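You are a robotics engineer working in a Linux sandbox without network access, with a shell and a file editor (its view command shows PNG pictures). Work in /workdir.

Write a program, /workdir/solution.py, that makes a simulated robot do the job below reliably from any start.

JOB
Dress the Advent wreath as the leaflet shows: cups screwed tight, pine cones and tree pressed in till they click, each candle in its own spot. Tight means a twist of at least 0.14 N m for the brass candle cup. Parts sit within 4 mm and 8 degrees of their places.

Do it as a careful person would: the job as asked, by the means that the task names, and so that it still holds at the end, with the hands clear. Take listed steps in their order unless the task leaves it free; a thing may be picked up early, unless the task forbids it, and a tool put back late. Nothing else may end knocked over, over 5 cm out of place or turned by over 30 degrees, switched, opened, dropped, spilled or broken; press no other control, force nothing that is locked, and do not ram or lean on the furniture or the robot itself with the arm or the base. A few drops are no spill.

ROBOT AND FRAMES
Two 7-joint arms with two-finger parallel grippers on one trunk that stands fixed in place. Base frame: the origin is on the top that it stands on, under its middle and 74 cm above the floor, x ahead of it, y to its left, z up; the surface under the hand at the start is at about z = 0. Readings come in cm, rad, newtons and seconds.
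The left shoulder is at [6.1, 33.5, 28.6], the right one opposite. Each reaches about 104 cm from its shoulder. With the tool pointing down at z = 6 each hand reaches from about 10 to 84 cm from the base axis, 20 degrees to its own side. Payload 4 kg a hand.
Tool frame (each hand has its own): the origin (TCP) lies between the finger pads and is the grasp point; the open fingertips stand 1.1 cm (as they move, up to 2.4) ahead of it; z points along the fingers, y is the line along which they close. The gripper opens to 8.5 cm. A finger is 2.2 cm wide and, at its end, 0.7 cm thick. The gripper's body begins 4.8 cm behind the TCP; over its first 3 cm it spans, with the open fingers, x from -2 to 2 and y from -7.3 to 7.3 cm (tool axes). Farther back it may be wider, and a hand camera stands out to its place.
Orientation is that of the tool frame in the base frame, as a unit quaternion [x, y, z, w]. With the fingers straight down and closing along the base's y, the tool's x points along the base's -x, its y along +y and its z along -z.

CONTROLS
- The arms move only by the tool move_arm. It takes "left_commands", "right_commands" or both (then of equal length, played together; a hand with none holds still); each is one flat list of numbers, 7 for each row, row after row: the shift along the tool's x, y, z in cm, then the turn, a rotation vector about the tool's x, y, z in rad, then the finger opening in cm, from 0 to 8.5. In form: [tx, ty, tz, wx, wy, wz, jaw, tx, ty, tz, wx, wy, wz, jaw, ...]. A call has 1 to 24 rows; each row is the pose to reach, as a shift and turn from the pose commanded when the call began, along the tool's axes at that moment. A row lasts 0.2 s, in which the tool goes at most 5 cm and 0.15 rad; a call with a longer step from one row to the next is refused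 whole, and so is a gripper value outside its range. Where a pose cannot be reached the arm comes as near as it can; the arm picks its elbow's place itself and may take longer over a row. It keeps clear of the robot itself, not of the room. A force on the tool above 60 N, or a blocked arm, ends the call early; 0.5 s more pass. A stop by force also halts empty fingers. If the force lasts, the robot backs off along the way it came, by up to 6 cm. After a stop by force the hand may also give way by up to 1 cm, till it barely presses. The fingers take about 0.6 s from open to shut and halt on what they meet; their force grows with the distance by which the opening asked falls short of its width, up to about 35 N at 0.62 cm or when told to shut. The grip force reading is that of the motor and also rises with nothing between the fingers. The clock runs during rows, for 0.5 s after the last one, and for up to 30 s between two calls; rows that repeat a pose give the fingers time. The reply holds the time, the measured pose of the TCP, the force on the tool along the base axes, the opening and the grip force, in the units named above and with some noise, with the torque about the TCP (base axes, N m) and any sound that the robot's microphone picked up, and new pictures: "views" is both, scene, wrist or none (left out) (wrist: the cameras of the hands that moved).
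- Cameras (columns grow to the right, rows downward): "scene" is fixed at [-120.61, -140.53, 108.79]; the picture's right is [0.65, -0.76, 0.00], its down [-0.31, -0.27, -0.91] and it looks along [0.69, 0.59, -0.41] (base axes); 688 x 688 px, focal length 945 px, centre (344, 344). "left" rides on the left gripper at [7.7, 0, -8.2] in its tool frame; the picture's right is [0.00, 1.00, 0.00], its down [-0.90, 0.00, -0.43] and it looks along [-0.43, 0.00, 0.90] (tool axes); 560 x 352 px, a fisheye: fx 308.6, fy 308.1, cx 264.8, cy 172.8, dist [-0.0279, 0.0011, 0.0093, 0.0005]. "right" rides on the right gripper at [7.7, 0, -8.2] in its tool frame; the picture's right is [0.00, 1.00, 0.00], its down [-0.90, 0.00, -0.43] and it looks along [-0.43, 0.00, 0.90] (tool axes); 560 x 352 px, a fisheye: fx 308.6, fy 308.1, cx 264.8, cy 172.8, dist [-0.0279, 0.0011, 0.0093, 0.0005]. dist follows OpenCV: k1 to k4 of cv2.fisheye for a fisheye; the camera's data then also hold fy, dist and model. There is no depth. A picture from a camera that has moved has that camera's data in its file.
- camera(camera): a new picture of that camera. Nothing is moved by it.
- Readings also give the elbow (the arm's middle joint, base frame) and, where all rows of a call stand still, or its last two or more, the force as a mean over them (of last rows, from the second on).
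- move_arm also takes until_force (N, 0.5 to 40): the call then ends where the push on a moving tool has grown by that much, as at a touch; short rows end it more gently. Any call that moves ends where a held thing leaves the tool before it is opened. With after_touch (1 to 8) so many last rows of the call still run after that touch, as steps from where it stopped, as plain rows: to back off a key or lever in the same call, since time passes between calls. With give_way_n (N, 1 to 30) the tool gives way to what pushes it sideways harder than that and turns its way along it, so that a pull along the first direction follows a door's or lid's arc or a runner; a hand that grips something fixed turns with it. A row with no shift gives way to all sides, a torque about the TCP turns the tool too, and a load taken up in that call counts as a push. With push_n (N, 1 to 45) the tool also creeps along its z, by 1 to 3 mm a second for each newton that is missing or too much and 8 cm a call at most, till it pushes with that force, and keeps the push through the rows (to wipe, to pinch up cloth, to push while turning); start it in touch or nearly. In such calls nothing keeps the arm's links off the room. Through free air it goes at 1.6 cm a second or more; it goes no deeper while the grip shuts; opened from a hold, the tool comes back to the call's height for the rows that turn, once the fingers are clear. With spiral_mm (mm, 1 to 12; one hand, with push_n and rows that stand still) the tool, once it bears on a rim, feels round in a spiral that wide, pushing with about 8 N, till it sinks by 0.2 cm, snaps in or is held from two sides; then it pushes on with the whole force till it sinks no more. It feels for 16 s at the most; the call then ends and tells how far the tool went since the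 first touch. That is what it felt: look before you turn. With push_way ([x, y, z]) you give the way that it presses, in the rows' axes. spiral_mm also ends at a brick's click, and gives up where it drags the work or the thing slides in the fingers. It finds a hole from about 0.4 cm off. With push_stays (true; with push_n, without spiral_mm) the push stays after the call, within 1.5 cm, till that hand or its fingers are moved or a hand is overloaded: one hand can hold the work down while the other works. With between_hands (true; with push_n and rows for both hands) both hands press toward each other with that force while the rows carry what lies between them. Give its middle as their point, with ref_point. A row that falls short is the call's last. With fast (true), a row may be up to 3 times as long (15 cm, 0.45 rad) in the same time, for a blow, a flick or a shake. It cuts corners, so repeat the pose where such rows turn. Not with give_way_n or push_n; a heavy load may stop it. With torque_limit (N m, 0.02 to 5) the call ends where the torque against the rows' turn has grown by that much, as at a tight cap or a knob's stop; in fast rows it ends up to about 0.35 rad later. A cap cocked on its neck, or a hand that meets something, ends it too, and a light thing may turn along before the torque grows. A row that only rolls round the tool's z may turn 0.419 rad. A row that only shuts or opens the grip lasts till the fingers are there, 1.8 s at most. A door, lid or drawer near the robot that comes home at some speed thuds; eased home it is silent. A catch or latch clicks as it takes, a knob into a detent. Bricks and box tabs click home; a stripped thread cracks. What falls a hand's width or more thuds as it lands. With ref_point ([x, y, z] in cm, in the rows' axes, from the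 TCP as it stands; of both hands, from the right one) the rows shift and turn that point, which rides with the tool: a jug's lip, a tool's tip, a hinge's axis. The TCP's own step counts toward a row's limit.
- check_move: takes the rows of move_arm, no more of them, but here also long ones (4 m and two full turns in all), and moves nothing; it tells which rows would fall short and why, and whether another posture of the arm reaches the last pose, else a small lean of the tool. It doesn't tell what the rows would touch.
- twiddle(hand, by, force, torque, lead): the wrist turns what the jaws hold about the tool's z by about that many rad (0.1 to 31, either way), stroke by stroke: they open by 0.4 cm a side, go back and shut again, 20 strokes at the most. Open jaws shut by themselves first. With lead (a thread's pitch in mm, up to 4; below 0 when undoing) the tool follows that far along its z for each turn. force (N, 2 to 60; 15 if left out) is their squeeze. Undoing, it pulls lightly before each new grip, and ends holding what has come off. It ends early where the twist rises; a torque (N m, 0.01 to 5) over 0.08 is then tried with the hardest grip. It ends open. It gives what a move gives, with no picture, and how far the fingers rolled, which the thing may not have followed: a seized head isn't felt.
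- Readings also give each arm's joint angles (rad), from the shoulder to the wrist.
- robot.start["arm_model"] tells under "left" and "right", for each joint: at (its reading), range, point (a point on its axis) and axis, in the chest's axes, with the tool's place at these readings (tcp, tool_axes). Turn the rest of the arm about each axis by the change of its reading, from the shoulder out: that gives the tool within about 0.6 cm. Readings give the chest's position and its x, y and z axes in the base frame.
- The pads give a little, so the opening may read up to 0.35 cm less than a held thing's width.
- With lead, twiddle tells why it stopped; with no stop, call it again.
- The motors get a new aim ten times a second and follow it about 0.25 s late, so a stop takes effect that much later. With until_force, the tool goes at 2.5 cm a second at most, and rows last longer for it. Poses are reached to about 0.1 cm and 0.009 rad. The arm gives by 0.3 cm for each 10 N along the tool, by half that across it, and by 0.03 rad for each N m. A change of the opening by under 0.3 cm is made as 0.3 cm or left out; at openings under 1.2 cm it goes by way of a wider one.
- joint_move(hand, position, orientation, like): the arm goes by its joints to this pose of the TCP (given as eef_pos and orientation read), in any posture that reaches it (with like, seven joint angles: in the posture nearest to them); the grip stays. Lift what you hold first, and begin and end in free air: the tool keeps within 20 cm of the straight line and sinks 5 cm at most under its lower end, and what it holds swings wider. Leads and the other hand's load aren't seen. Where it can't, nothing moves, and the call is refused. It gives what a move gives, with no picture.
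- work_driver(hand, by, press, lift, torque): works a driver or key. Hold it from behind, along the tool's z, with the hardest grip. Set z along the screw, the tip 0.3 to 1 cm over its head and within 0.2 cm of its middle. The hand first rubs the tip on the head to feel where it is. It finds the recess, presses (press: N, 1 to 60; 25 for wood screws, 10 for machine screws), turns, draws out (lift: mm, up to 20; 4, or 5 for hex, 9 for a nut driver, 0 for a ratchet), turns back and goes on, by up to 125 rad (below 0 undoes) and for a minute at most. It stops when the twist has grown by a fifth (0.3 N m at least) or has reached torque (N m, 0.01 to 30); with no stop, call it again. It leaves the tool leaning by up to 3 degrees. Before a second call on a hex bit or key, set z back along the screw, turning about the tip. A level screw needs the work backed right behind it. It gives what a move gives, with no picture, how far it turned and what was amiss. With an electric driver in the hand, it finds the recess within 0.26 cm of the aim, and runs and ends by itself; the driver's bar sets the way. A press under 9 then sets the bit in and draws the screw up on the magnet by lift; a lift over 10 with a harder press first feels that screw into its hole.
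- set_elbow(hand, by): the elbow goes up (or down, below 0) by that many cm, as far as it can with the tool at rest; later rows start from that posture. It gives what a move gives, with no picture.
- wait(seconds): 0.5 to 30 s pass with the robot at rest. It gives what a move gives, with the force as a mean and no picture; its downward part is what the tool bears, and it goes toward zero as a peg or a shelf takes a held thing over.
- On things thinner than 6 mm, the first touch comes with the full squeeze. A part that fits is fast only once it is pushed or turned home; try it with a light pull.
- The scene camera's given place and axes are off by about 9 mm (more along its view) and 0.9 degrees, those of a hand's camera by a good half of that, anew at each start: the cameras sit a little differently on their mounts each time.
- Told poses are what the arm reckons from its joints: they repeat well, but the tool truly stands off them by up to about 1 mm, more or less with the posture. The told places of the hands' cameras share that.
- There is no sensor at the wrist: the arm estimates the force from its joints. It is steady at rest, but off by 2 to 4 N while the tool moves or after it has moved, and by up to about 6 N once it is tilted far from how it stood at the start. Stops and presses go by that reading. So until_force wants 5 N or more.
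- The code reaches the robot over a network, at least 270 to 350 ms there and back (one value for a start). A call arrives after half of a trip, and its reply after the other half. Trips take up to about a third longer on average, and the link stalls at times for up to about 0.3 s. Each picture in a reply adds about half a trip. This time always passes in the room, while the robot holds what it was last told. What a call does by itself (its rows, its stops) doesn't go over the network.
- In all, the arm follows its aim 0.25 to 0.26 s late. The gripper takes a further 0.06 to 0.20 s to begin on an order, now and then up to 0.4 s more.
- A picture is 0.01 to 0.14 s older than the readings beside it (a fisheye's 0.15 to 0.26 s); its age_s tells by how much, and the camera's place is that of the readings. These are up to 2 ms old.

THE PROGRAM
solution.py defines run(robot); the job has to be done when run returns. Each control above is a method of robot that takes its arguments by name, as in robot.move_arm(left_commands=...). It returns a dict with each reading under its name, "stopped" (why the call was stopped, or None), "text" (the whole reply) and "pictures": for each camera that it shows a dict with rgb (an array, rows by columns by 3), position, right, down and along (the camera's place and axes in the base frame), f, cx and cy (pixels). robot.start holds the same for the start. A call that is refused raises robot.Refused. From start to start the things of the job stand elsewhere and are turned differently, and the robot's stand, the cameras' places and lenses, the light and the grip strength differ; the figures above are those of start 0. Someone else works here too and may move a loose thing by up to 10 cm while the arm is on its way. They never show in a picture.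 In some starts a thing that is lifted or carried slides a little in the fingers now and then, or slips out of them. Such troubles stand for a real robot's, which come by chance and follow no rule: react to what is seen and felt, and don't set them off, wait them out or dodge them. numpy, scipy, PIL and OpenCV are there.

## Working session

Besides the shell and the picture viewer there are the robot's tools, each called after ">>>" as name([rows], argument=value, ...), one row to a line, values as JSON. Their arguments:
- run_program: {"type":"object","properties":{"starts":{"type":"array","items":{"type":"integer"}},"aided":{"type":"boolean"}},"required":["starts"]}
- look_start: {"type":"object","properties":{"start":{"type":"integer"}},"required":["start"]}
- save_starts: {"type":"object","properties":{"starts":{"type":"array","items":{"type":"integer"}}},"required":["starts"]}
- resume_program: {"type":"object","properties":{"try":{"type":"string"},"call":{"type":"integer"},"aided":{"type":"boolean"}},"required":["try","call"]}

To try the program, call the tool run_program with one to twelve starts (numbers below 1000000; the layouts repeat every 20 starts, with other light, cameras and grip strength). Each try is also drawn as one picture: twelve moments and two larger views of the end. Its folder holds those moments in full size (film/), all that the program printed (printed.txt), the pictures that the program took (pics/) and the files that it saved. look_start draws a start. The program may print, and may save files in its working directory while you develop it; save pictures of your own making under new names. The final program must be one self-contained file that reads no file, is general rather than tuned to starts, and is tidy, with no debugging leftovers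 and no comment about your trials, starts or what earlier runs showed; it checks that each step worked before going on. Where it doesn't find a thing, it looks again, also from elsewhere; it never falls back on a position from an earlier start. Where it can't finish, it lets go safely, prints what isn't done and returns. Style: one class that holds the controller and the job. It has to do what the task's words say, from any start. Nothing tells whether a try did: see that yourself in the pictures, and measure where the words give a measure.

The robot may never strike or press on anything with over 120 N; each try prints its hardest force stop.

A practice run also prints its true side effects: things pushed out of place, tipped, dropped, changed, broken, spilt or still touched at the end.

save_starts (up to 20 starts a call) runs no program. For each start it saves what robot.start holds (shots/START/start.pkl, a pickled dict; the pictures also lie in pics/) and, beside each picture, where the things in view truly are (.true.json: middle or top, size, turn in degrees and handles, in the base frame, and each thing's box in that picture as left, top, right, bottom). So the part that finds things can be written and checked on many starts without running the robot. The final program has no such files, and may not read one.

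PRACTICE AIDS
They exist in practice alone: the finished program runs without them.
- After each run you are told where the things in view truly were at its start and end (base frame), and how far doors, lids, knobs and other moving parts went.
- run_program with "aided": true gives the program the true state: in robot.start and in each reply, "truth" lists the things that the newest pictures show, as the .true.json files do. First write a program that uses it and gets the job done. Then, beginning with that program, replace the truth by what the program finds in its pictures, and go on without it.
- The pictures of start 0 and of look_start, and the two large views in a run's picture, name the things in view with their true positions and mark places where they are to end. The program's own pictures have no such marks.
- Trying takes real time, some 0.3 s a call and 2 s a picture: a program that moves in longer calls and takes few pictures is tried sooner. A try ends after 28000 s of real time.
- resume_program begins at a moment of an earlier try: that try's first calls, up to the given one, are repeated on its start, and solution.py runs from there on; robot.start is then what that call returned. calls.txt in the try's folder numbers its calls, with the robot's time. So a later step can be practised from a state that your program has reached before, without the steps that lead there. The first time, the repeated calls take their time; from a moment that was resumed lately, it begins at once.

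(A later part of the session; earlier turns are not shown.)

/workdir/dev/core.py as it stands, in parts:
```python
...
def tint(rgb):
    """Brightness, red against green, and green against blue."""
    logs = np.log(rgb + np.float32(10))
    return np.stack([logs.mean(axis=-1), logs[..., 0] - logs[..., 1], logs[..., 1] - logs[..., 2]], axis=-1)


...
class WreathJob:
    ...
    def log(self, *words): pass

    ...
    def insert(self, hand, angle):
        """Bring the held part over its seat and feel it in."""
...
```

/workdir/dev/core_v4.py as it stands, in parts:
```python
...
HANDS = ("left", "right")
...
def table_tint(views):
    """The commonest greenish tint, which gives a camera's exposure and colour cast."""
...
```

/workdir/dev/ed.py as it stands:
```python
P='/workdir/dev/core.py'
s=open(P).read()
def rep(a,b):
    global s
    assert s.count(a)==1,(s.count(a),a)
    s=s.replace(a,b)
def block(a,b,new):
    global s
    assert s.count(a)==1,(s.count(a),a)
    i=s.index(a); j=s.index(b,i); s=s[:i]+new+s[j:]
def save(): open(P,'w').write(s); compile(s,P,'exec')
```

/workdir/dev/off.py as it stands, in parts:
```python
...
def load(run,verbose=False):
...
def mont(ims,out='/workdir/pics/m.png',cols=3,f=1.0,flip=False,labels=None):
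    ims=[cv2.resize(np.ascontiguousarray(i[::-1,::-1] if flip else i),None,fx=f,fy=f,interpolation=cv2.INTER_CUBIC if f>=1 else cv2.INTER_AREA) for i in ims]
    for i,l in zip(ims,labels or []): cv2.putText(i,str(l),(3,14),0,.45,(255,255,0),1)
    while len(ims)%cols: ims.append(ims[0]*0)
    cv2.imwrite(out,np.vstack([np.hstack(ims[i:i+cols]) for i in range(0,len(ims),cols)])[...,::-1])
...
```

>>> run_program(starts=[50,51,52,53,54,55,56,57,58,59], aided=true)

```text
start 50: the program ran to its end; ended at 5008 s after 1624 calls; force stops 0; side effects: none; picture: runs/015_start50/film.png
truly, at the start (base frame, cm): fir wreath middle [34.0, 6.8, 2.6], turned -88.0 degrees; cream advent candle middle [24.6, 29.6, 6.2], turned -88.0 degrees; green advent candle middle [24.3, 37.1, 5.5], turned -88.0 degrees; pink advent candle middle [32.6, 29.9, 4.7], turned -88.0 degrees; red advent candle middle [32.3, 37.4, 4.0], turned -88.0 degrees; brass candle cup middle [26.4, -20.2, 3.5], turned -90.0 degrees; brass candle cup middle [26.4, -27.7, 3.5], turned -90.0 degrees; brass candle cup middle [34.4, -20.2, 3.5], turned -90.0 degrees; brass candle cup middle [34.4, -27.7, 3.5], turned -90.0 degrees; pine cone middle [42.9, -20.2, 3.2], turned -90.0 degrees; pine cone middle [42.9, -27.7, 3.2], turned -90.0 degrees; pine cone middle [42.9, -35.2, 3.2], turned -90.0 degrees; pine cone middle [34.4, -35.2, 3.2], turned -90.0 degrees; white wooden tree middle [40.9, 34.2, 5.9], turned -88.0 degrees; second wreath parts board middle [35.9, -28.7, 1.3], turned -90.0 degrees; wreath leaflet middle [61.5, 32.5, 13.3], turned -90.0 degrees
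truly, at the end (base frame, cm): fir wreath middle [33.8, 5.8, 2.6], turned -87.0 degrees; cream advent candle middle [39.6, 1.0, 11.0], turned -118.0 degrees; green advent candle middle [39.0, 11.2, 10.3], turned -178.0 degrees; pink advent candle middle [28.9, 10.6, 9.5], turned -118.0 degrees; red advent candle middle [29.5, 0.4, 8.8], turned -105.0 degrees; brass candle cup middle [39.6, 1.0, 5.3], turned -140.0 degrees; brass candle cup middle [39.0, 11.2, 5.3], turned -42.0 degrees; brass candle cup middle [29.5, 0.4, 5.3], turned -71.0 degrees; brass candle cup middle [28.9, 10.6, 5.3], turned -43.0 degrees; pine cone middle [27.0, 5.4, 3.8], turned -88.0 degrees; pine cone middle [33.8, 13.0, 3.8], turned -129.0 degrees; pine cone middle [43.3, -35.3, 3.2], turned -89.0 degrees; pine cone middle [34.8, -35.2, 3.2], turned -91.0 degrees; white wooden tree middle [34.2, 5.8, 6.5], turned -107.0 degrees; first wreath parts board middle [33.8, 38.4, 0.9], turned -88.0 degrees; second wreath parts board middle [36.4, -28.7, 1.3], turned -90.0 degrees
99 ('cup', 135) dropped on purpose
282 ('tree', None) dropped on purpose
347 ('cone', 90) the left hand did not get to its place
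386 ('cone', 90) dropped on purpose
526 ('cone', 90) the cone could not be brought into a pose to work from
668 ('cone', 90) the cone could not be brought into a pose to work from
801 ('cone', 180) the cone could not be brought into a pose to work from
936 ('cone', 180) the cone could not be brought into a pose to work from
1073 ('cone', 180) the cone could not be brought into a pose to work from
1209 ('cone', 180) the cone could not be brought into a pose to work from
1293 ('cone', 0) the cone did not click
1457 ('red', 45) dropped on purpose
left [('cone', 90), ('cone', 180)]

start 51: the program ran to its end; ended at 1884 s after 663 calls; force stops 0; side effects: none; picture: runs/015_start51/film.png
truly, at the start (base frame, cm): fir wreath middle [34.8, 6.4, 2.6], turned -92.0 degrees; cream advent candle middle [23.1, 27.8, 6.2], turned -86.0 degrees; green advent candle middle [22.6, 35.3, 5.5], turned -86.0 degrees; pink advent candle middle [31.1, 28.3, 4.7], turned -86.0 degrees; red advent candle middle [48.7, 26.6, 3.8], turned 4.0 degrees; brass candle cup middle [22.9, -17.7, 3.5], turned -91.0 degrees; brass candle cup middle [22.8, -25.2, 3.5], turned -91.0 degrees; brass candle cup middle [30.9, -17.9, 3.5], turned -91.0 degrees; brass candle cup middle [30.8, -25.4, 3.5], turned -91.0 degrees; pine cone middle [39.4, -18.0, 3.2], turned -91.0 degrees; pine cone middle [39.3, -25.5, 3.2], turned -91.0 degrees; pine cone middle [39.2, -33.0, 3.2], turned -91.0 degrees; pine cone middle [30.7, -32.9, 3.2], turned -91.0 degrees; white wooden tree middle [39.3, 32.9, 5.9], turned -86.0 degrees; second wreath parts board middle [32.3, -26.4, 1.3], turned -91.0 degrees; wreath leaflet middle [61.3, 30.8, 13.3], turned -89.0 degrees
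truly, at the end (base frame, cm): fir wreath middle [34.8, 6.4, 2.6], turned -92.0 degrees; cream advent candle middle [40.2, 1.2, 11.0], turned -116.0 degrees; green advent candle middle [40.6, 11.3, 10.3], turned -161.0 degrees; pink advent candle middle [30.4, 11.6, 9.5], turned -121.0 degrees; red advent candle middle [30.1, 1.4, 8.8], turned 4.0 degrees; brass candle cup middle [40.2, 1.2, 5.3], turned -45.0 degrees; brass candle cup middle [40.5, 11.3, 5.3], turned -60.0 degrees; brass candle cup middle [30.1, 1.4, 5.3], turned -72.0 degrees; brass candle cup middle [30.4, 11.6, 5.3], turned -141.0 degrees; pine cone middle [35.1, -0.8, 3.8], turned -151.0 degrees; pine cone middle [42.5, 6.2, 3.8], turned -136.0 degrees; pine cone middle [35.5, 13.6, 3.8], turned 104.0 degrees; pine cone middle [28.1, 6.6, 3.8], turned -76.0 degrees; white wooden tree middle [35.3, 6.4, 6.5], turned -108.0 degrees; first wreath parts board middle [32.0, 36.9, 0.9], turned -86.0 degrees; second wreath parts board middle [32.2, -26.4, 1.3], turned -91.0 degrees
123 ('cup', 315) dropped on purpose
284 ('tree', None) dropped on purpose
424 ('cone', 270) dropped on purpose
556 ('pink', 315) dropped on purpose
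left []

start 52: the program ran to its end; ended at 2204 s after 773 calls; force stops 0; side effects: none; picture: runs/015_start52/film.png
truly, at the start (base frame, cm): fir wreath middle [35.0, 11.5, 2.6], turned -90.0 degrees; cream advent candle middle [25.3, 34.1, 6.2], turned -90.0 degrees; green advent candle middle [25.3, 41.6, 5.5], turned -90.0 degrees; pink advent candle middle [33.3, 34.0, 4.7], turned -90.0 degrees; red advent candle middle [33.3, 41.5, 4.0], turned -90.0 degrees; brass candle cup middle [15.5, -4.1, 1.7], turned -7.0 degrees; brass candle cup middle [26.4, -23.3, 3.5], turned -83.0 degrees; brass candle cup middle [33.4, -14.9, 3.5], turned -83.0 degrees; brass candle cup middle [34.3, -22.4, 3.5], turned -83.0 degrees; pine cone middle [41.9, -13.9, 3.2], turned -83.0 degrees; pine cone middle [42.8, -21.4, 3.2], turned -83.0 degrees; pine cone middle [43.7, -28.8, 3.2], turned -83.0 degrees; pine cone middle [35.2, -29.8, 3.2], turned -83.0 degrees; white wooden tree middle [41.8, 38.0, 5.9], turned -90.0 degrees; second wreath parts board middle [35.9, -23.2, 1.3], turned -83.0 degrees; wreath leaflet middle [61.5, 37.5, 13.3], turned -90.0 degrees
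truly, at the end (base frame, cm): fir wreath middle [35.1, 11.4, 2.6], turned -90.0 degrees; cream advent candle middle [40.6, 6.3, 11.0], turned -150.0 degrees; green advent candle middle [40.7, 16.5, 10.3], turned -180.0 degrees; pink advent candle middle [30.5, 16.5, 9.5], turned -135.0 degrees; red advent candle middle [30.5, 6.4, 8.8], turned 168.0 degrees; brass candle cup middle [30.4, 6.4, 5.3], turned -41.0 degrees; brass candle cup middle [40.7, 16.5, 5.3], turned -36.0 degrees; brass candle cup middle [40.6, 6.3, 5.3], turned -134.0 degrees; brass candle cup middle [30.5, 16.6, 5.3], turned -35.0 degrees; pine cone middle [35.5, 4.2, 3.8], turned -140.0 degrees; pine cone middle [42.8, 11.4, 3.8], turned -16.0 degrees; pine cone middle [28.4, 11.5, 3.8], turned -66.0 degrees; pine cone middle [35.6, 18.6, 3.8], turned -22.0 degrees; white wooden tree middle [35.6, 11.4, 6.5], turned 59.0 degrees; first wreath parts board middle [34.8, 42.5, 0.9], turned -90.0 degrees; second wreath parts board middle [35.9, -23.2, 1.3], turned -83.0 degrees
111 ('cup', 135) dropped on purpose
247 ('tree', None) dropped on purpose
350 ('cone', 180) dropped on purpose
459 ('cone', 180) the cone did not click
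615 ('red', 45) dropped on purpose
left []

start 53: the program ran to its end; ended at 3542 s after 1100 calls; force stops 0; side effects: none; picture: runs/015_start53/film.png
truly, at the start (base frame, cm): fir wreath middle [33.2, 6.3, 2.6], turned -90.0 degrees; cream advent candle middle [24.1, 31.6, 6.2], turned -93.0 degrees; green advent candle middle [24.4, 39.1, 5.5], turned -93.0 degrees; pink advent candle middle [32.0, 31.2, 4.7], turned -93.0 degrees; red advent candle middle [32.4, 38.7, 4.0], turned -93.0 degrees; brass candle cup middle [27.2, -19.6, 3.5], turned -95.0 degrees; brass candle cup middle [26.5, -27.1, 3.5], turned -95.0 degrees; brass candle cup middle [35.1, -20.3, 3.5], turned -95.0 degrees; brass candle cup middle [34.4, -27.8, 3.5], turned -95.0 degrees; pine cone middle [43.6, -21.1, 3.2], turned -95.0 degrees; pine cone middle [42.9, -28.6, 3.2], turned -95.0 degrees; pine cone middle [42.2, -36.1, 3.2], turned -95.0 degrees; pine cone middle [33.7, -35.3, 3.2], turned -95.0 degrees; white wooden tree middle [40.7, 34.7, 5.9], turned -93.0 degrees; wreath leaflet middle [60.9, 33.5, 13.3], turned -89.0 degrees; second wreath parts board middle [35.8, -28.9, 1.3], turned -95.0 degrees
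truly, at the end (base frame, cm): fir wreath middle [33.1, 6.3, 2.6], turned -90.0 degrees; cream advent candle middle [24.1, 31.6, 6.2], turned -93.0 degrees; green advent candle middle [24.4, 39.1, 5.5], turned -93.0 degrees; pink advent candle middle [32.0, 31.2, 4.7], turned -93.0 degrees; red advent candle middle [32.4, 38.7, 4.0], turned -93.0 degrees; brass candle cup middle [28.5, 1.2, 5.3], turned -79.0 degrees; brass candle cup middle [28.5, 11.4, 5.3], turned -47.0 degrees; brass candle cup middle [38.7, 1.2, 5.3], turned -66.0 degrees; brass candle cup middle [38.7, 11.4, 5.3], turned -78.0 degrees; pine cone middle [33.6, -0.9, 3.8], turned -96.0 degrees; pine cone middle [44.0, -22.8, 3.3], turned 51.0 degrees; pine cone middle [42.2, -36.1, 3.2], turned -95.0 degrees; pine cone middle [33.7, -35.3, 3.2], turned -95.0 degrees; white wooden tree middle [33.6, 6.3, 6.5], turned 15.0 degrees; first wreath parts board middle [34.0, 39.6, 0.9], turned -93.0 degrees; second wreath parts board middle [35.8, -28.9, 1.3], turned -95.0 degrees
100 ('cup', 135) dropped on purpose
262 ('tree', None) dropped on purpose
374 ('cone', 180) dropped on purpose
511 ('cone', 180) the cone could not be brought into a pose to work from
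646 ('cone', 180) the cone could not be brought into a pose to work from
781 ('cone', 180) the cone could not be brought into a pose to work from
840 ('cone', 0) the right hand did not get to its place
883 ('cone', 0) the right hand did not get to its place
926 ('cone', 0) the right hand did not get to its place
968 ('cone', 0) the right hand did not get to its place
1011 ('cone', 270) the right hand did not get to its place
1054 ('cone', 270) the right hand did not get to its place
1096 ('cone', 270) the right hand did not get to its place
left [('cone', 180), ('cone', 0), ('cone', 270), ('red', 45), ('pink', 315), ('green', 225), ('cream', 135)]

start 54: the program ran to its end; ended at 2636 s after 867 calls; force stops 0; side effects: none; picture: runs/015_start54/film.png
truly, at the start (base frame, cm): fir wreath middle [27.3, 11.2, 2.6], turned -90.0 degrees; cream advent candle middle [18.6, 32.8, 6.2], turned -88.0 degrees; green advent candle middle [18.3, 40.2, 5.5], turned -88.0 degrees; pink advent candle middle [26.6, 33.0, 4.7], turned -88.0 degrees; red advent candle middle [43.6, 32.1, 3.8], turned -69.0 degrees; brass candle cup middle [19.1, -15.0, 3.5], turned -82.0 degrees; brass candle cup middle [20.1, -22.4, 3.5], turned -82.0 degrees; brass candle cup middle [27.0, -13.9, 3.5], turned -82.0 degrees; brass candle cup middle [28.1, -21.3, 3.5], turned -82.0 degrees; pine cone middle [35.4, -12.7, 3.2], turned -82.0 degrees; pine cone middle [36.5, -20.1, 3.2], turned -82.0 degrees; pine cone middle [37.5, -27.5, 3.2], turned -82.0 degrees; pine cone middle [29.1, -28.7, 3.2], turned -82.0 degrees; white wooden tree middle [35.0, 37.4, 5.9], turned -88.0 degrees; wreath leaflet middle [56.5, 37.5, 13.3], turned -90.0 degrees; second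 wreath parts board middle [29.7, -22.1, 1.3], turned -82.0 degrees
truly, at the end (base frame, cm): fir wreath middle [26.8, 11.4, 2.6], turned -90.0 degrees; cream advent candle middle [32.5, 6.3, 11.0], turned -118.0 degrees; green advent candle middle [32.4, 16.5, 10.3], turned -178.0 degrees; pink advent candle middle [22.2, 16.4, 9.5], turned -148.0 degrees; red advent candle middle [25.1, 14.4, 3.5], turned -62.0 degrees; brass candle cup middle [32.5, 6.3, 5.3], turned -38.0 degrees; brass candle cup middle [32.4, 16.5, 5.3], turned -67.0 degrees; brass candle cup middle [22.3, 6.3, 5.3], turned -37.0 degrees; brass candle cup middle [22.2, 16.4, 5.3], turned -49.0 degrees; pine cone middle [27.4, 4.2, 3.8], turned 57.0 degrees; pine cone middle [34.5, 11.4, 3.8], turned -107.0 degrees; pine cone middle [20.1, 11.3, 3.8], turned -49.0 degrees; pine cone middle [27.3, 18.6, 3.8], turned -18.0 degrees; white wooden tree middle [27.3, 11.4, 6.5], turned -109.0 degrees; first wreath parts board middle [27.8, 41.6, 0.9], turned -88.0 degrees; wreath leaflet middle [56.5, 37.5, 13.3], turned -90.0 degrees
71 ('cup', 45) dropped on purpose
222 ('tree', None) dropped on purpose
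300 ('cone', 90) dropped on purpose
510 ('red', 45) dropped on purpose
588 ('red', 45) the red could not be brought into a pose to work from
671 ('red', 45) the red could not be brought into a pose to work from
767 ('red', 45) the red could not be brought into a pose to work from
left [('red', 45)]

start 55: the program ran to its end; ended at 3317 s after 1126 calls; force stops 0; side effects: wreath candle3 on the floor; picture: runs/015_start55/film.png
truly, at the start (base frame, cm): fir wreath middle [35.0, 6.5, 2.6], turned -90.0 degrees; cream advent candle middle [26.1, 30.7, 6.2], turned -82.0 degrees; green advent candle middle [25.0, 38.1, 5.5], turned -82.0 degrees; pink advent candle middle [34.0, 31.9, 4.7], turned -82.0 degrees; red advent candle middle [32.9, 39.3, 4.0], turned -82.0 degrees; brass candle cup middle [22.0, -17.8, 3.5], turned -96.0 degrees; brass candle cup middle [21.2, -25.2, 3.5], turned -96.0 degrees; brass candle cup middle [29.9, -18.6, 3.5], turned -96.0 degrees; brass candle cup middle [29.1, -26.1, 3.5], turned -96.0 degrees; pine cone middle [38.4, -19.5, 3.2], turned -96.0 degrees; pine cone middle [37.6, -27.0, 3.2], turned -96.0 degrees; pine cone middle [36.8, -34.4, 3.2], turned -96.0 degrees; pine cone middle [28.4, -33.5, 3.2], turned -96.0 degrees; white wooden tree middle [41.8, 37.1, 5.9], turned -82.0 degrees; second wreath parts board middle [30.5, -27.2, 1.3], turned -96.0 degrees; wreath leaflet middle [62.4, 34.2, 13.3], turned -90.0 degrees
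truly, at the end (base frame, cm): fir wreath middle [34.8, 6.5, 2.6], turned -90.0 degrees; cream advent candle middle [40.4, 1.4, 11.0], turned -111.0 degrees; green advent candle middle [40.4, 11.6, 10.3], turned -156.0 degrees; pink advent candle middle [30.2, 11.6, 9.5], turned -111.0 degrees; brass candle cup middle [40.4, 1.4, 5.3], turned -49.0 degrees; brass candle cup middle [40.4, 11.6, 5.3], turned -65.0 degrees; brass candle cup middle [30.2, 1.5, 5.3], turned -79.0 degrees; brass candle cup middle [30.2, 11.6, 5.3], turned 129.0 degrees; pine cone middle [35.3, -0.7, 3.8], turned -96.0 degrees; pine cone middle [42.5, 6.5, 3.8], turned -81.0 degrees; pine cone middle [36.1, 2.6, 3.9], turned -132.0 degrees; pine cone middle [28.1, 6.5, 3.8], turned -28.0 degrees; white wooden tree middle [35.3, 6.5, 6.5], turned -114.0 degrees; first wreath parts board middle [34.2, 40.5, 0.9], turned -82.0 degrees; second wreath parts board middle [30.5, -27.2, 1.3], turned -96.0 degrees
126 ('cup', 315) dropped on purpose
250 ('tree', None) dropped on purpose
390 ('cone', 270) dropped on purpose
420 ('cone', 270) no loose cone is to be seen
554 ('cone', 270) the cone could not be brought into a pose to work from
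694 ('cone', 270) the cone could not be brought into a pose to work from
740 ('red', 45) dropped on purpose
830 ('red', 45) the red could not be brought into a pose to work from
928 ('red', 45) the red could not be brought into a pose to work from
1015 ('red', 45) the red could not be brought into a pose to work from
left [('cone', 270), ('red', 45)]

start 56: the program ran to its end; ended at 60 s after 29 calls; force stops 0; side effects: none; picture: runs/015_start56/film.png
truly, at the start (base frame, cm): fir wreath middle [30.3, 12.0, 2.6], turned -91.0 degrees; cream advent candle middle [20.3, 36.8, 6.2], turned -87.0 degrees; green advent candle middle [19.9, 44.3, 5.5], turned -87.0 degrees; pink advent candle middle [28.3, 37.2, 4.7], turned -87.0 degrees; red advent candle middle [27.9, 44.7, 4.0], turned -87.0 degrees; brass candle cup middle [9.6, -5.0, 1.7], turned 41.0 degrees; brass candle cup middle [19.3, -17.9, 3.5], turned -87.0 degrees; brass candle cup middle [27.0, -10.0, 3.5], turned -87.0 degrees; brass candle cup middle [27.3, -17.5, 3.5], turned -87.0 degrees; pine cone middle [35.5, -9.6, 3.2], turned -87.0 degrees; pine cone middle [35.8, -17.1, 3.2], turned -87.0 degrees; pine cone middle [36.2, -24.6, 3.2], turned -87.0 degrees; pine cone middle [27.7, -25.0, 3.2], turned -87.0 degrees; white wooden tree middle [36.6, 41.6, 5.9], turned -87.0 degrees; second wreath parts board middle [28.9, -18.5, 1.3], turned -87.0 degrees; wreath leaflet middle [57.5, 35.5, 13.3], turned -90.0 degrees
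truly, at the end (base frame, cm): fir wreath middle [30.3, 12.0, 2.6], turned -91.0 degrees; cream advent candle middle [20.3, 36.8, 6.2], turned -87.0 degrees; green advent candle middle [19.9, 44.3, 5.5], turned -87.0 degrees; pink advent candle middle [28.3, 37.2, 4.7], turned -87.0 degrees; red advent candle middle [27.9, 44.7, 4.0], turned -87.0 degrees; brass candle cup middle [9.6, -5.0, 1.7], turned 41.0 degrees; brass candle cup middle [19.3, -17.9, 3.5], turned -87.0 degrees; brass candle cup middle [27.0, -10.0, 3.5], turned -87.0 degrees; brass candle cup middle [27.3, -17.5, 3.5], turned -87.0 degrees; pine cone middle [35.5, -9.6, 3.2], turned -87.0 degrees; pine cone middle [35.8, -17.1, 3.2], turned -87.0 degrees; pine cone middle [36.2, -24.6, 3.2], turned -87.0 degrees; pine cone middle [27.7, -25.0, 3.2], turned -87.0 degrees; white wooden tree middle [36.6, 41.6, 5.9], turned -87.0 degrees; second wreath parts board middle [28.9, -18.5, 1.3], turned -87.0 degrees; first wreath parts board middle [29.4, 45.8, 0.9], turned -87.0 degrees
  return _methods._mean(a, axis=axis, dtype=dtype,
  ret = um.true_divide(
  r = _umath_linalg.det(a, signature=signature)
Traceback (most recent call last):
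  File "solution.py", line 1436, in run
    self.survey(count)
    ~~~~~~~~~~~^^^^^^^
  File "solution.py", line 901, in survey
    self.calibrate(hand)
    ~~~~~~~~~~~~~~^^^^^^
  File "solution.py", line 728, in calibrate
    self.travel(hand, np.r_[middle - heading(yaw) + height * UP, yaw, 0])
    ~~~~~~~~~~~^^^^^^^^^^^^^^^^^^^^^^^^^^^^^^^^^^^^^^^^^^^^^^^^^^^^^^^^^^
  File "solution.py", line 1461, in travel
    super().travel(hand, pose)
    ~~~~~~~~~~~~~~^^^^^^^^^^^^
  File "solution.py", line 478, in travel
    stopped = self.move(hand, *best[1], step=3.0 if self.held[hand] else 4.0)
  File "solution.py", line 350, in move
    turn = Rotation.from_matrix(axes.T @ frames[0][1]).as_rotvec()
           ~~~~~~~~~~~~~~~~~~~~^^^^^^^^^^^^^^^^^^^^^^^
  File "scipy/spatial/transform/_rotation.pyx", line 1159, in scipy.spatial.transform._rotation.Rotation.from_matrix
numpy.linalg.LinAlgError: SVD did not converge

start 57: the program ran to its end; ended at 3347 s after 1067 calls; force stops 0; side effects: none; picture: runs/015_start57/film.png
truly, at the start (base frame, cm): fir wreath middle [30.0, -3.5, 2.6], turned -90.0 degrees; cream advent candle middle [18.5, 19.2, 6.2], turned -90.0 degrees; green advent candle middle [18.6, 26.7, 5.5], turned -90.0 degrees; pink advent candle middle [26.5, 19.1, 4.7], turned -90.0 degrees; red advent candle middle [26.6, 26.6, 4.0], turned -90.0 degrees; brass candle cup middle [18.6, -28.9, 3.5], turned -82.0 degrees; brass candle cup middle [19.7, -36.3, 3.5], turned -82.0 degrees; brass candle cup middle [26.5, -27.8, 3.5], turned -82.0 degrees; brass candle cup middle [27.6, -35.2, 3.5], turned -82.0 degrees; pine cone middle [35.0, -26.6, 3.2], turned -82.0 degrees; pine cone middle [36.0, -34.0, 3.2], turned -82.0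 degrees; pine cone middle [37.0, -41.4, 3.2], turned -82.0 degrees; pine cone middle [28.6, -42.6, 3.2], turned -82.0 degrees; white wooden tree middle [46.3, 25.5, 3.9], turned 98.0 degrees; second wreath parts board middle [29.2, -36.0, 1.3], turned -82.0 degrees; wreath leaflet middle [56.5, 22.5, 13.3], turned -90.0 degrees
truly, at the end (base frame, cm): fir wreath middle [29.9, -4.2, 2.6], turned -93.0 degrees; cream advent candle middle [18.5, 19.2, 6.2], turned -90.0 degrees; green advent candle middle [18.6, 26.7, 5.5], turned -90.0 degrees; pink advent candle middle [26.5, 19.1, 4.7], turned -90.0 degrees; red advent candle middle [26.6, 26.6, 4.0], turned -90.0 degrees; brass candle cup middle [35.2, -9.6, 5.3], turned -134.0 degrees; brass candle cup middle [35.8, 0.5, 5.3], turned -22.0 degrees; brass candle cup middle [25.0, -9.0, 5.3], turned -53.0 degrees; brass candle cup middle [25.6, 1.1, 5.3], turned -9.0 degrees; pine cone middle [30.0, -11.4, 3.8], turned -144.0 degrees; pine cone middle [23.2, -3.8, 3.8], turned 31.0 degrees; pine cone middle [21.0, -17.3, 1.5], turned 74.0 degrees; pine cone middle [28.6, -42.6, 3.2], turned -82.0 degrees; white wooden tree middle [34.2, -5.8, 4.3], turned -98.0 degrees; second wreath parts board middle [29.2, -36.0, 1.3], turned -82.0 degrees; first wreath parts board middle [28.1, 27.6, 0.9], turned -90.0 degrees
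58 ('cup', 45) the left hand did not get to its place
130 ('cup', 135) dropped on purpose
290 ('tree', None) dropped on purpose
[340 1105] LOST tree
340 ('tree', None) a part slipped out of the right hand
[389 1260] LOST tree
389 ('tree', None) a part slipped out of the left hand
434 ('tree', None) the left hand did not get to its place
553 ('cone', 180) the cone did not click
705 ('cone', 180) the cone could not be brought into a pose to work from
838 ('cone', 180) the cone could not be brought into a pose to work from
[886 2794] LOST cone
886 ('cone', 180) a part slipped out of the right hand
899 ('cone', 180) the left hand met something while it looked round
991 ('cone', 0) the fingers did not close on the cone as they should
1062 ('cone', 270) dropped on purpose
left [('tree', None), ('cone', 180), ('cone', 270), ('red', 45), ('pink', 315), ('green', 225), ('cream', 135)]

start 58: the program ran to its end; ended at 3726 s after 1230 calls; force stops 2, the hardest at 60 N; side effects: none; picture: runs/015_start58/film.png
truly, at the start (base frame, cm): fir wreath middle [31.6, 7.0, 2.6], turned -93.0 degrees; cream advent candle middle [24.0, 28.5, 6.2], turned -90.0 degrees; green advent candle middle [24.0, 36.0, 5.5], turned -90.0 degrees; pink advent candle middle [32.0, 28.5, 4.7], turned -90.0 degrees; red advent candle middle [32.0, 36.0, 4.0], turned -90.0 degrees; brass candle cup middle [22.5, -23.9, 3.5], turned -68.0 degrees; brass candle cup middle [25.2, -30.8, 3.5], turned -68.0 degrees; brass candle cup middle [29.9, -20.9, 3.5], turned -68.0 degrees; brass candle cup middle [32.7, -27.9, 3.5], turned -68.0 degrees; pine cone middle [37.8, -17.8, 3.2], turned -68.0 degrees; pine cone middle [40.6, -24.7, 3.2], turned -68.0 degrees; pine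 cone middle [43.3, -31.7, 3.2], turned -68.0 degrees; pine cone middle [35.4, -34.8, 3.2], turned -68.0 degrees; white wooden tree middle [40.5, 32.5, 5.9], turned -90.0 degrees; wreath leaflet middle [60.4, 29.8, 13.3], turned -90.0 degrees; second wreath parts board middle [34.4, -28.2, 1.3], turned -68.0 degrees
truly, at the end (base frame, cm): fir wreath middle [31.7, 6.7, 2.6], turned -91.0 degrees; cream advent candle middle [24.0, 28.5, 6.2], turned -90.0 degrees; green advent candle middle [24.0, 36.0, 5.5], turned -90.0 degrees; pink advent candle middle [32.0, 28.5, 4.7], turned -90.0 degrees; red advent candle middle [52.0, -8.3, 1.1], turned -120.0 degrees; brass candle cup middle [37.1, 1.5, 5.3], turned -81.0 degrees; brass candle cup middle [37.4, 11.7, 5.3], turned -15.0 degrees; brass candle cup middle [27.0, 1.7, 5.3], turned -23.0 degrees; brass candle cup middle [27.2, 11.9, 5.3], turned 9.0 degrees; pine cone middle [32.0, -0.5, 3.8], turned -132.0 degrees; pine cone middle [39.4, 6.6, 3.8], turned 6.0 degrees; pine cone middle [32.3, 13.9, 3.8], turned -89.0 degrees; pine cone middle [35.4, -34.8, 3.2], turned -68.0 degrees; white wooden tree middle [32.2, 6.7, 6.5], turned 151.0 degrees; first wreath parts board middle [33.5, 37.0, 0.9], turned -90.0 degrees; second wreath parts board middle [34.4, -28.3, 1.3], turned -68.0 degrees
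148 ('cup', 225) dropped on purpose
221 ('tree', None) dropped on purpose
406 ('cone', 0) dropped on purpose
[451 1404] LOST cone
451 ('cone', 0) a part slipped out of the right hand
[500 1551] LOST cone
500 ('cone', 0) a part slipped out of the right hand
591 ('cone', 0) the cone did not click
[641 1951] LOST cone
641 ('cone', 270) a part slipped out of the right hand
787 ('cone', 270) the cone could not be brought into a pose to work from
839 ('cone', 270) the left hand did not get to its place
946 ('red', 45) dropped on purpose
1027 ('red', 45) the red could not be brought into a pose to work from
1116 ('red', 45) the red could not be brought into a pose to work from
1223 ('red', 45) the red could not be brought into a pose to work from
left [('cone', 0), ('red', 45), ('pink', 315), ('green', 225), ('cream', 135)]

start 59: the program ran to its end; ended at 2806 s after 969 calls; force stops 0; side effects: none; picture: runs/015_start59/film.png
truly, at the start (base frame, cm): fir wreath middle [34.1, 6.9, 2.6], turned -93.0 degrees; cream advent candle middle [23.9, 31.8, 6.2], turned -93.0 degrees; green advent candle middle [24.3, 39.3, 5.5], turned -93.0 degrees; pink advent candle middle [31.9, 31.4, 4.7], turned -93.0 degrees; red advent candle middle [48.8, 33.8, 3.8], turned -147.0 degrees; brass candle cup middle [19.6, -17.2, 3.5], turned -88.0 degrees; brass candle cup middle [19.8, -24.6, 3.5], turned -88.0 degrees; brass candle cup middle [27.6, -16.9, 3.5], turned -88.0 degrees; brass candle cup middle [27.8, -24.4, 3.5], turned -88.0 degrees; pine cone middle [36.1, -16.7, 3.2], turned -88.0 degrees; pine cone middle [36.3, -24.2, 3.2], turned -88.0 degrees; pine cone middle [36.6, -31.7, 3.2], turned -88.0 degrees; pine cone middle [28.1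, -31.9, 3.2], turned -88.0 degrees; white wooden tree middle [40.6, 34.9, 5.9], turned -93.0 degrees; wreath leaflet middle [61.5, 32.5, 13.3], turned -90.0 degrees; second wreath parts board middle [29.4, -25.4, 1.3], turned -88.0 degrees
truly, at the end (base frame, cm): fir wreath middle [33.5, 7.3, 2.6], turned -92.0 degrees; cream advent candle middle [50.0, -17.0, 1.1], turned -60.0 degrees; green advent candle middle [39.2, 12.3, 10.3], turned -136.0 degrees; pink advent candle middle [29.1, 12.6, 9.5], turned -126.0 degrees; red advent candle middle [28.8, 2.4, 8.8], turned -145.0 degrees; brass candle cup middle [39.0, 2.1, 5.3], turned -42.0 degrees; brass candle cup middle [39.3, 12.3, 5.3], turned -63.0 degrees; brass candle cup middle [28.8, 2.4, 5.3], turned -84.0 degrees; brass candle cup middle [29.1, 12.6, 5.3], turned -69.0 degrees; pine cone middle [33.8, 0.1, 3.8], turned -131.0 degrees; pine cone middle [41.2, 7.1, 3.8], turned -131.0 degrees; pine cone middle [26.8, 7.5, 3.8], turned -71.0 degrees; pine cone middle [34.2, 14.5, 3.8], turned 16.0 degrees; white wooden tree middle [34.0, 7.3, 6.5], turned -134.0 degrees; first wreath parts board middle [33.8, 39.8, 0.9], turned -93.0 degrees; second wreath parts board middle [29.3, -25.4, 1.3], turned -88.0 degrees
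159 ('cup', 225) dropped on purpose
238 ('tree', None) dropped on purpose
382 ('cone', 270) dropped on purpose
460 ('cone', 270) the left hand did not get to its place
629 ('cream', 135) dropped on purpose
728 ('cream', 135) the cream could not be brought into a pose to work from
826 ('cream', 135) the cream could not be brought into a pose to work from
937 ('cream', 135) the cream could not be brought into a pose to work from
left [('cream', 135)]
```

```bash
cd /workdir && cat > /tmp/v5.py <<'E'
import sys; sys.path.insert(0,'/workdir/dev')
from off import *
L=pickle.load(open('/workdir/runs/015_start56/log.pkl','rb'))
ims=[cv2.imdecode(d['rgb'],1) for d in L['views']]
print(len(ims)); mont(ims[:12],cols=4,f=.6)
for h in (0,6):
    t=np.vstack([tint(cv2.blur(i,(4,4))[::4,::4]).reshape(-1,3) for i in ims[h:h+6]])
    print(np.percentile(t[:,0],[5,25,50,75,95]))
    t=t[(t[:,0]>4.2)&(t[:,0]<5.4)]; table=np.array([0,-.09,.11])
    for r in (.12,.1,.08,.06,.04,.03):
        m=np.linalg.norm((t-table)[:,1:],axis=1)<r; table=np.median(t[m],axis=0); print(r,m.sum(),np.round(table,3).tolist())
E
python3 /tmp/v5.py 2>&1 | grep -v -i "warn\|ret\b"
```

```text
  return _methods._mean(a, axis=axis, dtype=dtype,
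12
[4.22 4.76 4.97 5.19 5.43]
0.12 28817 [4.910999774932861, -0.09600000083446503, 0.09700000286102295]
0.1 25990 [4.921000003814697, -0.09700000286102295, 0.09700000286102295]
0.08 24621 [4.927999973297119, -0.09700000286102295, 0.09700000286102295]
0.06 23802 [4.933000087738037, -0.09700000286102295, 0.09700000286102295]
0.04 22901 [4.935999870300293, -0.09700000286102295, 0.09700000286102295]
0.03 22028 [4.935999870300293, -0.09799999743700027, 0.09700000286102295]
[4.32 4.92 5.1  5.23 5.36]
0.12 0 [nan, nan, nan]
0.1 0 [nan, nan, nan]
0.08 0 [nan, nan, nan]
0.06 0 [nan, nan, nan]
0.04 0 [nan, nan, nan]
0.03 0 [nan, nan, nan]
```

View /workdir/pics/m.png

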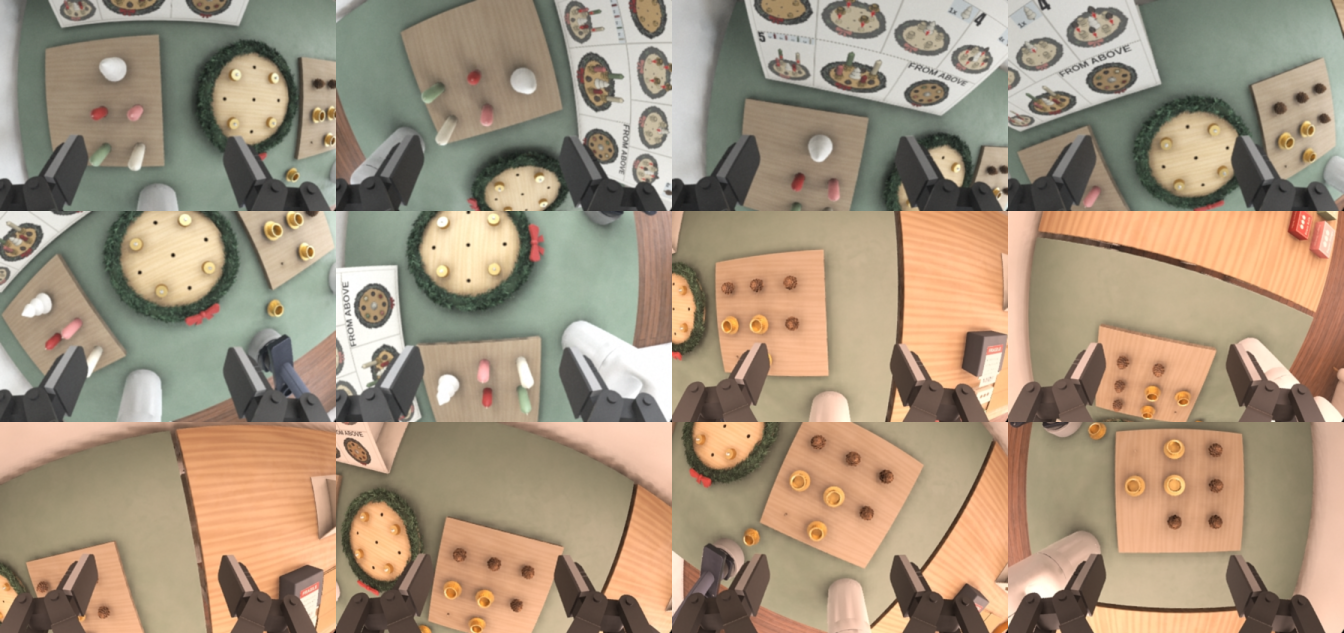

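>>> save_starts(starts=[200,201,202,203,204,205,206,207,208,209,210,211,212,213,214,215,216,217,218,219])

```text
shots/200: start.pkl, pics/000_scene.true.json, pics/000_right.true.json, pics/000_left.true.json
shots/201: start.pkl, pics/000_scene.true.json, pics/000_right.true.json, pics/000_left.true.json
shots/202: start.pkl, pics/000_scene.true.json, pics/000_right.true.json, pics/000_left.true.json
shots/203: start.pkl, pics/000_scene.true.json, pics/000_right.true.json, pics/000_left.true.json
shots/204: start.pkl, pics/000_scene.true.json, pics/000_right.true.json, pics/000_left.true.json
shots/205: start.pkl, pics/000_scene.true.json, pics/000_right.true.json, pics/000_left.true.json
shots/206: start.pkl, pics/000_scene.true.json, pics/000_right.true.json, pics/000_left.true.json
shots/207: start.pkl, pics/000_scene.true.json, pics/000_right.true.json, pics/000_left.true.json
shots/208: start.pkl, pics/000_scene.true.json, pics/000_right.true.json, pics/000_left.true.json
shots/209: start.pkl, pics/000_scene.true.json, pics/000_right.true.json, pics/000_left.true.json
shots/210: start.pkl, pics/000_scene.true.json, pics/000_right.true.json, pics/000_left.true.json
shots/211: start.pkl, pics/000_scene.true.json, pics/000_right.true.json, pics/000_left.true.json
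shots/212: start.pkl, pics/000_scene.true.json, pics/000_right.true.json, pics/000_left.true.json
shots/213: start.pkl, pics/000_scene.true.json, pics/000_right.true.json, pics/000_left.true.json
shots/214: start.pkl, pics/000_scene.true.json, pics/000_right.true.json, pics/000_left.true.json
shots/215: start.pkl, pics/000_scene.true.json, pics/000_right.true.json, pics/000_left.true.json
shots/216: start.pkl, pics/000_scene.true.json, pics/000_right.true.json, pics/000_left.true.json
shots/217: start.pkl, pics/000_scene.true.json, pics/000_right.true.json, pics/000_left.true.json
shots/218: start.pkl, pics/000_scene.true.json, pics/000_right.true.json, pics/000_left.true.json
shots/219: start.pkl, pics/000_scene.true.json, pics/000_right.true.json, pics/000_left.true.json
```

>>> save_starts(starts=[220,221,222,223,224,225,226,227,228,229,230,231,232,233,234,235,236,237,238,239])

```text
shots/220: start.pkl, pics/000_scene.true.json, pics/000_right.true.json, pics/000_left.true.json
shots/221: start.pkl, pics/000_scene.true.json, pics/000_right.true.json, pics/000_left.true.json
shots/222: start.pkl, pics/000_scene.true.json, pics/000_right.true.json, pics/000_left.true.json
shots/223: start.pkl, pics/000_scene.true.json, pics/000_right.true.json, pics/000_left.true.json
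shots/224: start.pkl, pics/000_scene.true.json, pics/000_right.true.json, pics/000_left.true.json
shots/225: start.pkl, pics/000_scene.true.json, pics/000_right.true.json, pics/000_left.true.json
shots/226: start.pkl, pics/000_scene.true.json, pics/000_right.true.json, pics/000_left.true.json
shots/227: start.pkl, pics/000_scene.true.json, pics/000_right.true.json, pics/000_left.true.json
shots/228: start.pkl, pics/000_scene.true.json, pics/000_right.true.json, pics/000_left.true.json
shots/229: start.pkl, pics/000_scene.true.json, pics/000_right.true.json, pics/000_left.true.json
shots/230: start.pkl, pics/000_scene.true.json, pics/000_right.true.json, pics/000_left.true.json
shots/231: start.pkl, pics/000_scene.true.json, pics/000_right.true.json, pics/000_left.true.json
shots/232: start.pkl, pics/000_scene.true.json, pics/000_right.true.json, pics/000_left.true.json
shots/233: start.pkl, pics/000_scene.true.json, pics/000_right.true.json, pics/000_left.true.json
shots/234: start.pkl, pics/000_scene.true.json, pics/000_right.true.json, pics/000_left.true.json
shots/235: start.pkl, pics/000_scene.true.json, pics/000_right.true.json, pics/000_left.true.json
shots/236: start.pkl, pics/000_scene.true.json, pics/000_right.true.json, pics/000_left.true.json
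shots/237: start.pkl, pics/000_scene.true.json, pics/000_right.true.json, pics/000_left.true.json
shots/238: start.pkl, pics/000_scene.true.json, pics/000_right.true.json, pics/000_left.true.json
shots/239: start.pkl, pics/000_scene.true.json, pics/000_right.true.json, pics/000_left.true.json
```

>>> save_starts(starts=[240,241,242,243,244,245,246,247,248,249,250,251,252,253,254,255,256,257,258,259])

```text
shots/240: start.pkl, pics/000_scene.true.json, pics/000_right.true.json, pics/000_left.true.json
shots/241: start.pkl, pics/000_scene.true.json, pics/000_right.true.json, pics/000_left.true.json
shots/242: start.pkl, pics/000_scene.true.json, pics/000_right.true.json, pics/000_left.true.json
shots/243: start.pkl, pics/000_scene.true.json, pics/000_right.true.json, pics/000_left.true.json
shots/244: start.pkl, pics/000_scene.true.json, pics/000_right.true.json, pics/000_left.true.json
shots/245: start.pkl, pics/000_scene.true.json, pics/000_right.true.json, pics/000_left.true.json
shots/246: start.pkl, pics/000_scene.true.json, pics/000_right.true.json, pics/000_left.true.json
shots/247: start.pkl, pics/000_scene.true.json, pics/000_right.true.json, pics/000_left.true.json
shots/248: start.pkl, pics/000_scene.true.json, pics/000_right.true.json, pics/000_left.true.json
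shots/249: start.pkl, pics/000_scene.true.json, pics/000_right.true.json, pics/000_left.true.json
shots/250: start.pkl, pics/000_scene.true.json, pics/000_right.true.json, pics/000_left.true.json
shots/251: start.pkl, pics/000_scene.true.json, pics/000_right.true.json, pics/000_left.true.json
shots/252: start.pkl, pics/000_scene.true.json, pics/000_right.true.json, pics/000_left.true.json
shots/253: start.pkl, pics/000_scene.true.json, pics/000_right.true.json, pics/000_left.true.json
shots/254: start.pkl, pics/000_scene.true.json, pics/000_right.true.json, pics/000_left.true.json
shots/255: start.pkl, pics/000_scene.true.json, pics/000_right.true.json, pics/000_left.true.json
shots/256: start.pkl, pics/000_scene.true.json, pics/000_right.true.json, pics/000_left.true.json
shots/257: start.pkl, pics/000_scene.true.json, pics/000_right.true.json, pics/000_left.true.json
shots/258: start.pkl, pics/000_scene.true.json, pics/000_right.true.json, pics/000_left.true.json
shots/259: start.pkl, pics/000_scene.true.json, pics/000_right.true.json, pics/000_left.true.json
```

```bash
cd /workdir && python3 - <<'E'
import sys; sys.path.insert(0,'/workdir/dev')
from ed import rep,block,save
block('def table_tint(views):','def sample','''def table_tint(views):
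    """The commonest of the greenest tints, which gives a camera's exposure and colour cast."""
    tints = np.vstack([tint(cv2.blur(view.rgb, (4, 4))[::4, ::4]).reshape(-1, 3) for view in views])
    tints = tints[tints[:, 0] > np.median(tints[:, 0]) - .6]
    table = np.median(tints[tints[:, 1] <= np.percentile(tints[:, 1], 20)], axis=0)
    for radius in (.08, .06, .04, .03):
        table = np.median(tints[np.linalg.norm((tints - table)[:, 1:], axis=1) < radius], axis=0)
    return table.astype(np.float32)


''')
save()
E
cat > /tmp/v6.py <<'E'
import sys,os; sys.path.insert(0,'/workdir/dev')
from off import *
import core_v4 as O, warnings; warnings.simplefilter('ignore')
R=[]
for run in sorted(glob.glob('/workdir/runs/01[1-5]_*')):
    L=pickle.load(open(run+'/log.pkl','rb'))['views'][:12]
    for h in HANDS:
        V=[NS(rgb=cv2.imdecode(d['rgb'],1)) for d in L if d['hand']==h]
        a,b=table_tint(V),O.table_tint(V); R.append(a)
        if not np.abs(a-b).max()<.01: print(run[-12:],h,np.round(a,3).tolist(),np.round(b,3).tolist())
R=np.array(R); np.set_printoptions(precision=3); print(len(R),R.min(0),R.mean(0),R.max(0),R.std(0))
Q=[];ims=[]
for d in sorted(glob.glob('/workdir/shots/*'),key=lambda d:int(d.split('/')[-1])):
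    s=pickle.load(open(d+'/start.pkl','rb'))
    for h in HANDS: Q.append(table_tint([NS(rgb=s['pictures'][h]['rgb'])])); ims.append((d.split('/')[-1]+h[0],s['pictures'][h]['rgb']))
Q=np.array(Q); print(len(Q),Q.min(0),Q.mean(0),Q.max(0),Q.std(0))
k=[i for c in range(3) for i in (*np.argsort(Q[:,c])[:2],*np.argsort(Q[:,c])[-2:])]
mont([ims[i][1] for i in k],cols=4,f=.6,labels=[f'{ims[i][0]} {Q[i]}' for i in k])
E
python3 /tmp/v6.py
```

```text
/012_start32 right [5.23199987411499, -0.08500000089406967, 0.11599999666213989] [5.218999862670898, -0.08500000089406967, 0.11599999666213989]
/015_start56 right [5.058000087738037, 0.08399999886751175, 0.20100000500679016] [nan, nan, nan]
74 [ 4.675 -0.159  0.071] [ 4.938 -0.074  0.111] [5.232 0.084 0.201] [0.099 0.029 0.021]
160 [ 4.723 -0.174  0.05 ] [ 4.953 -0.077  0.11 ] [ 5.201 -0.013  0.15 ] [0.087 0.024 0.019]
```

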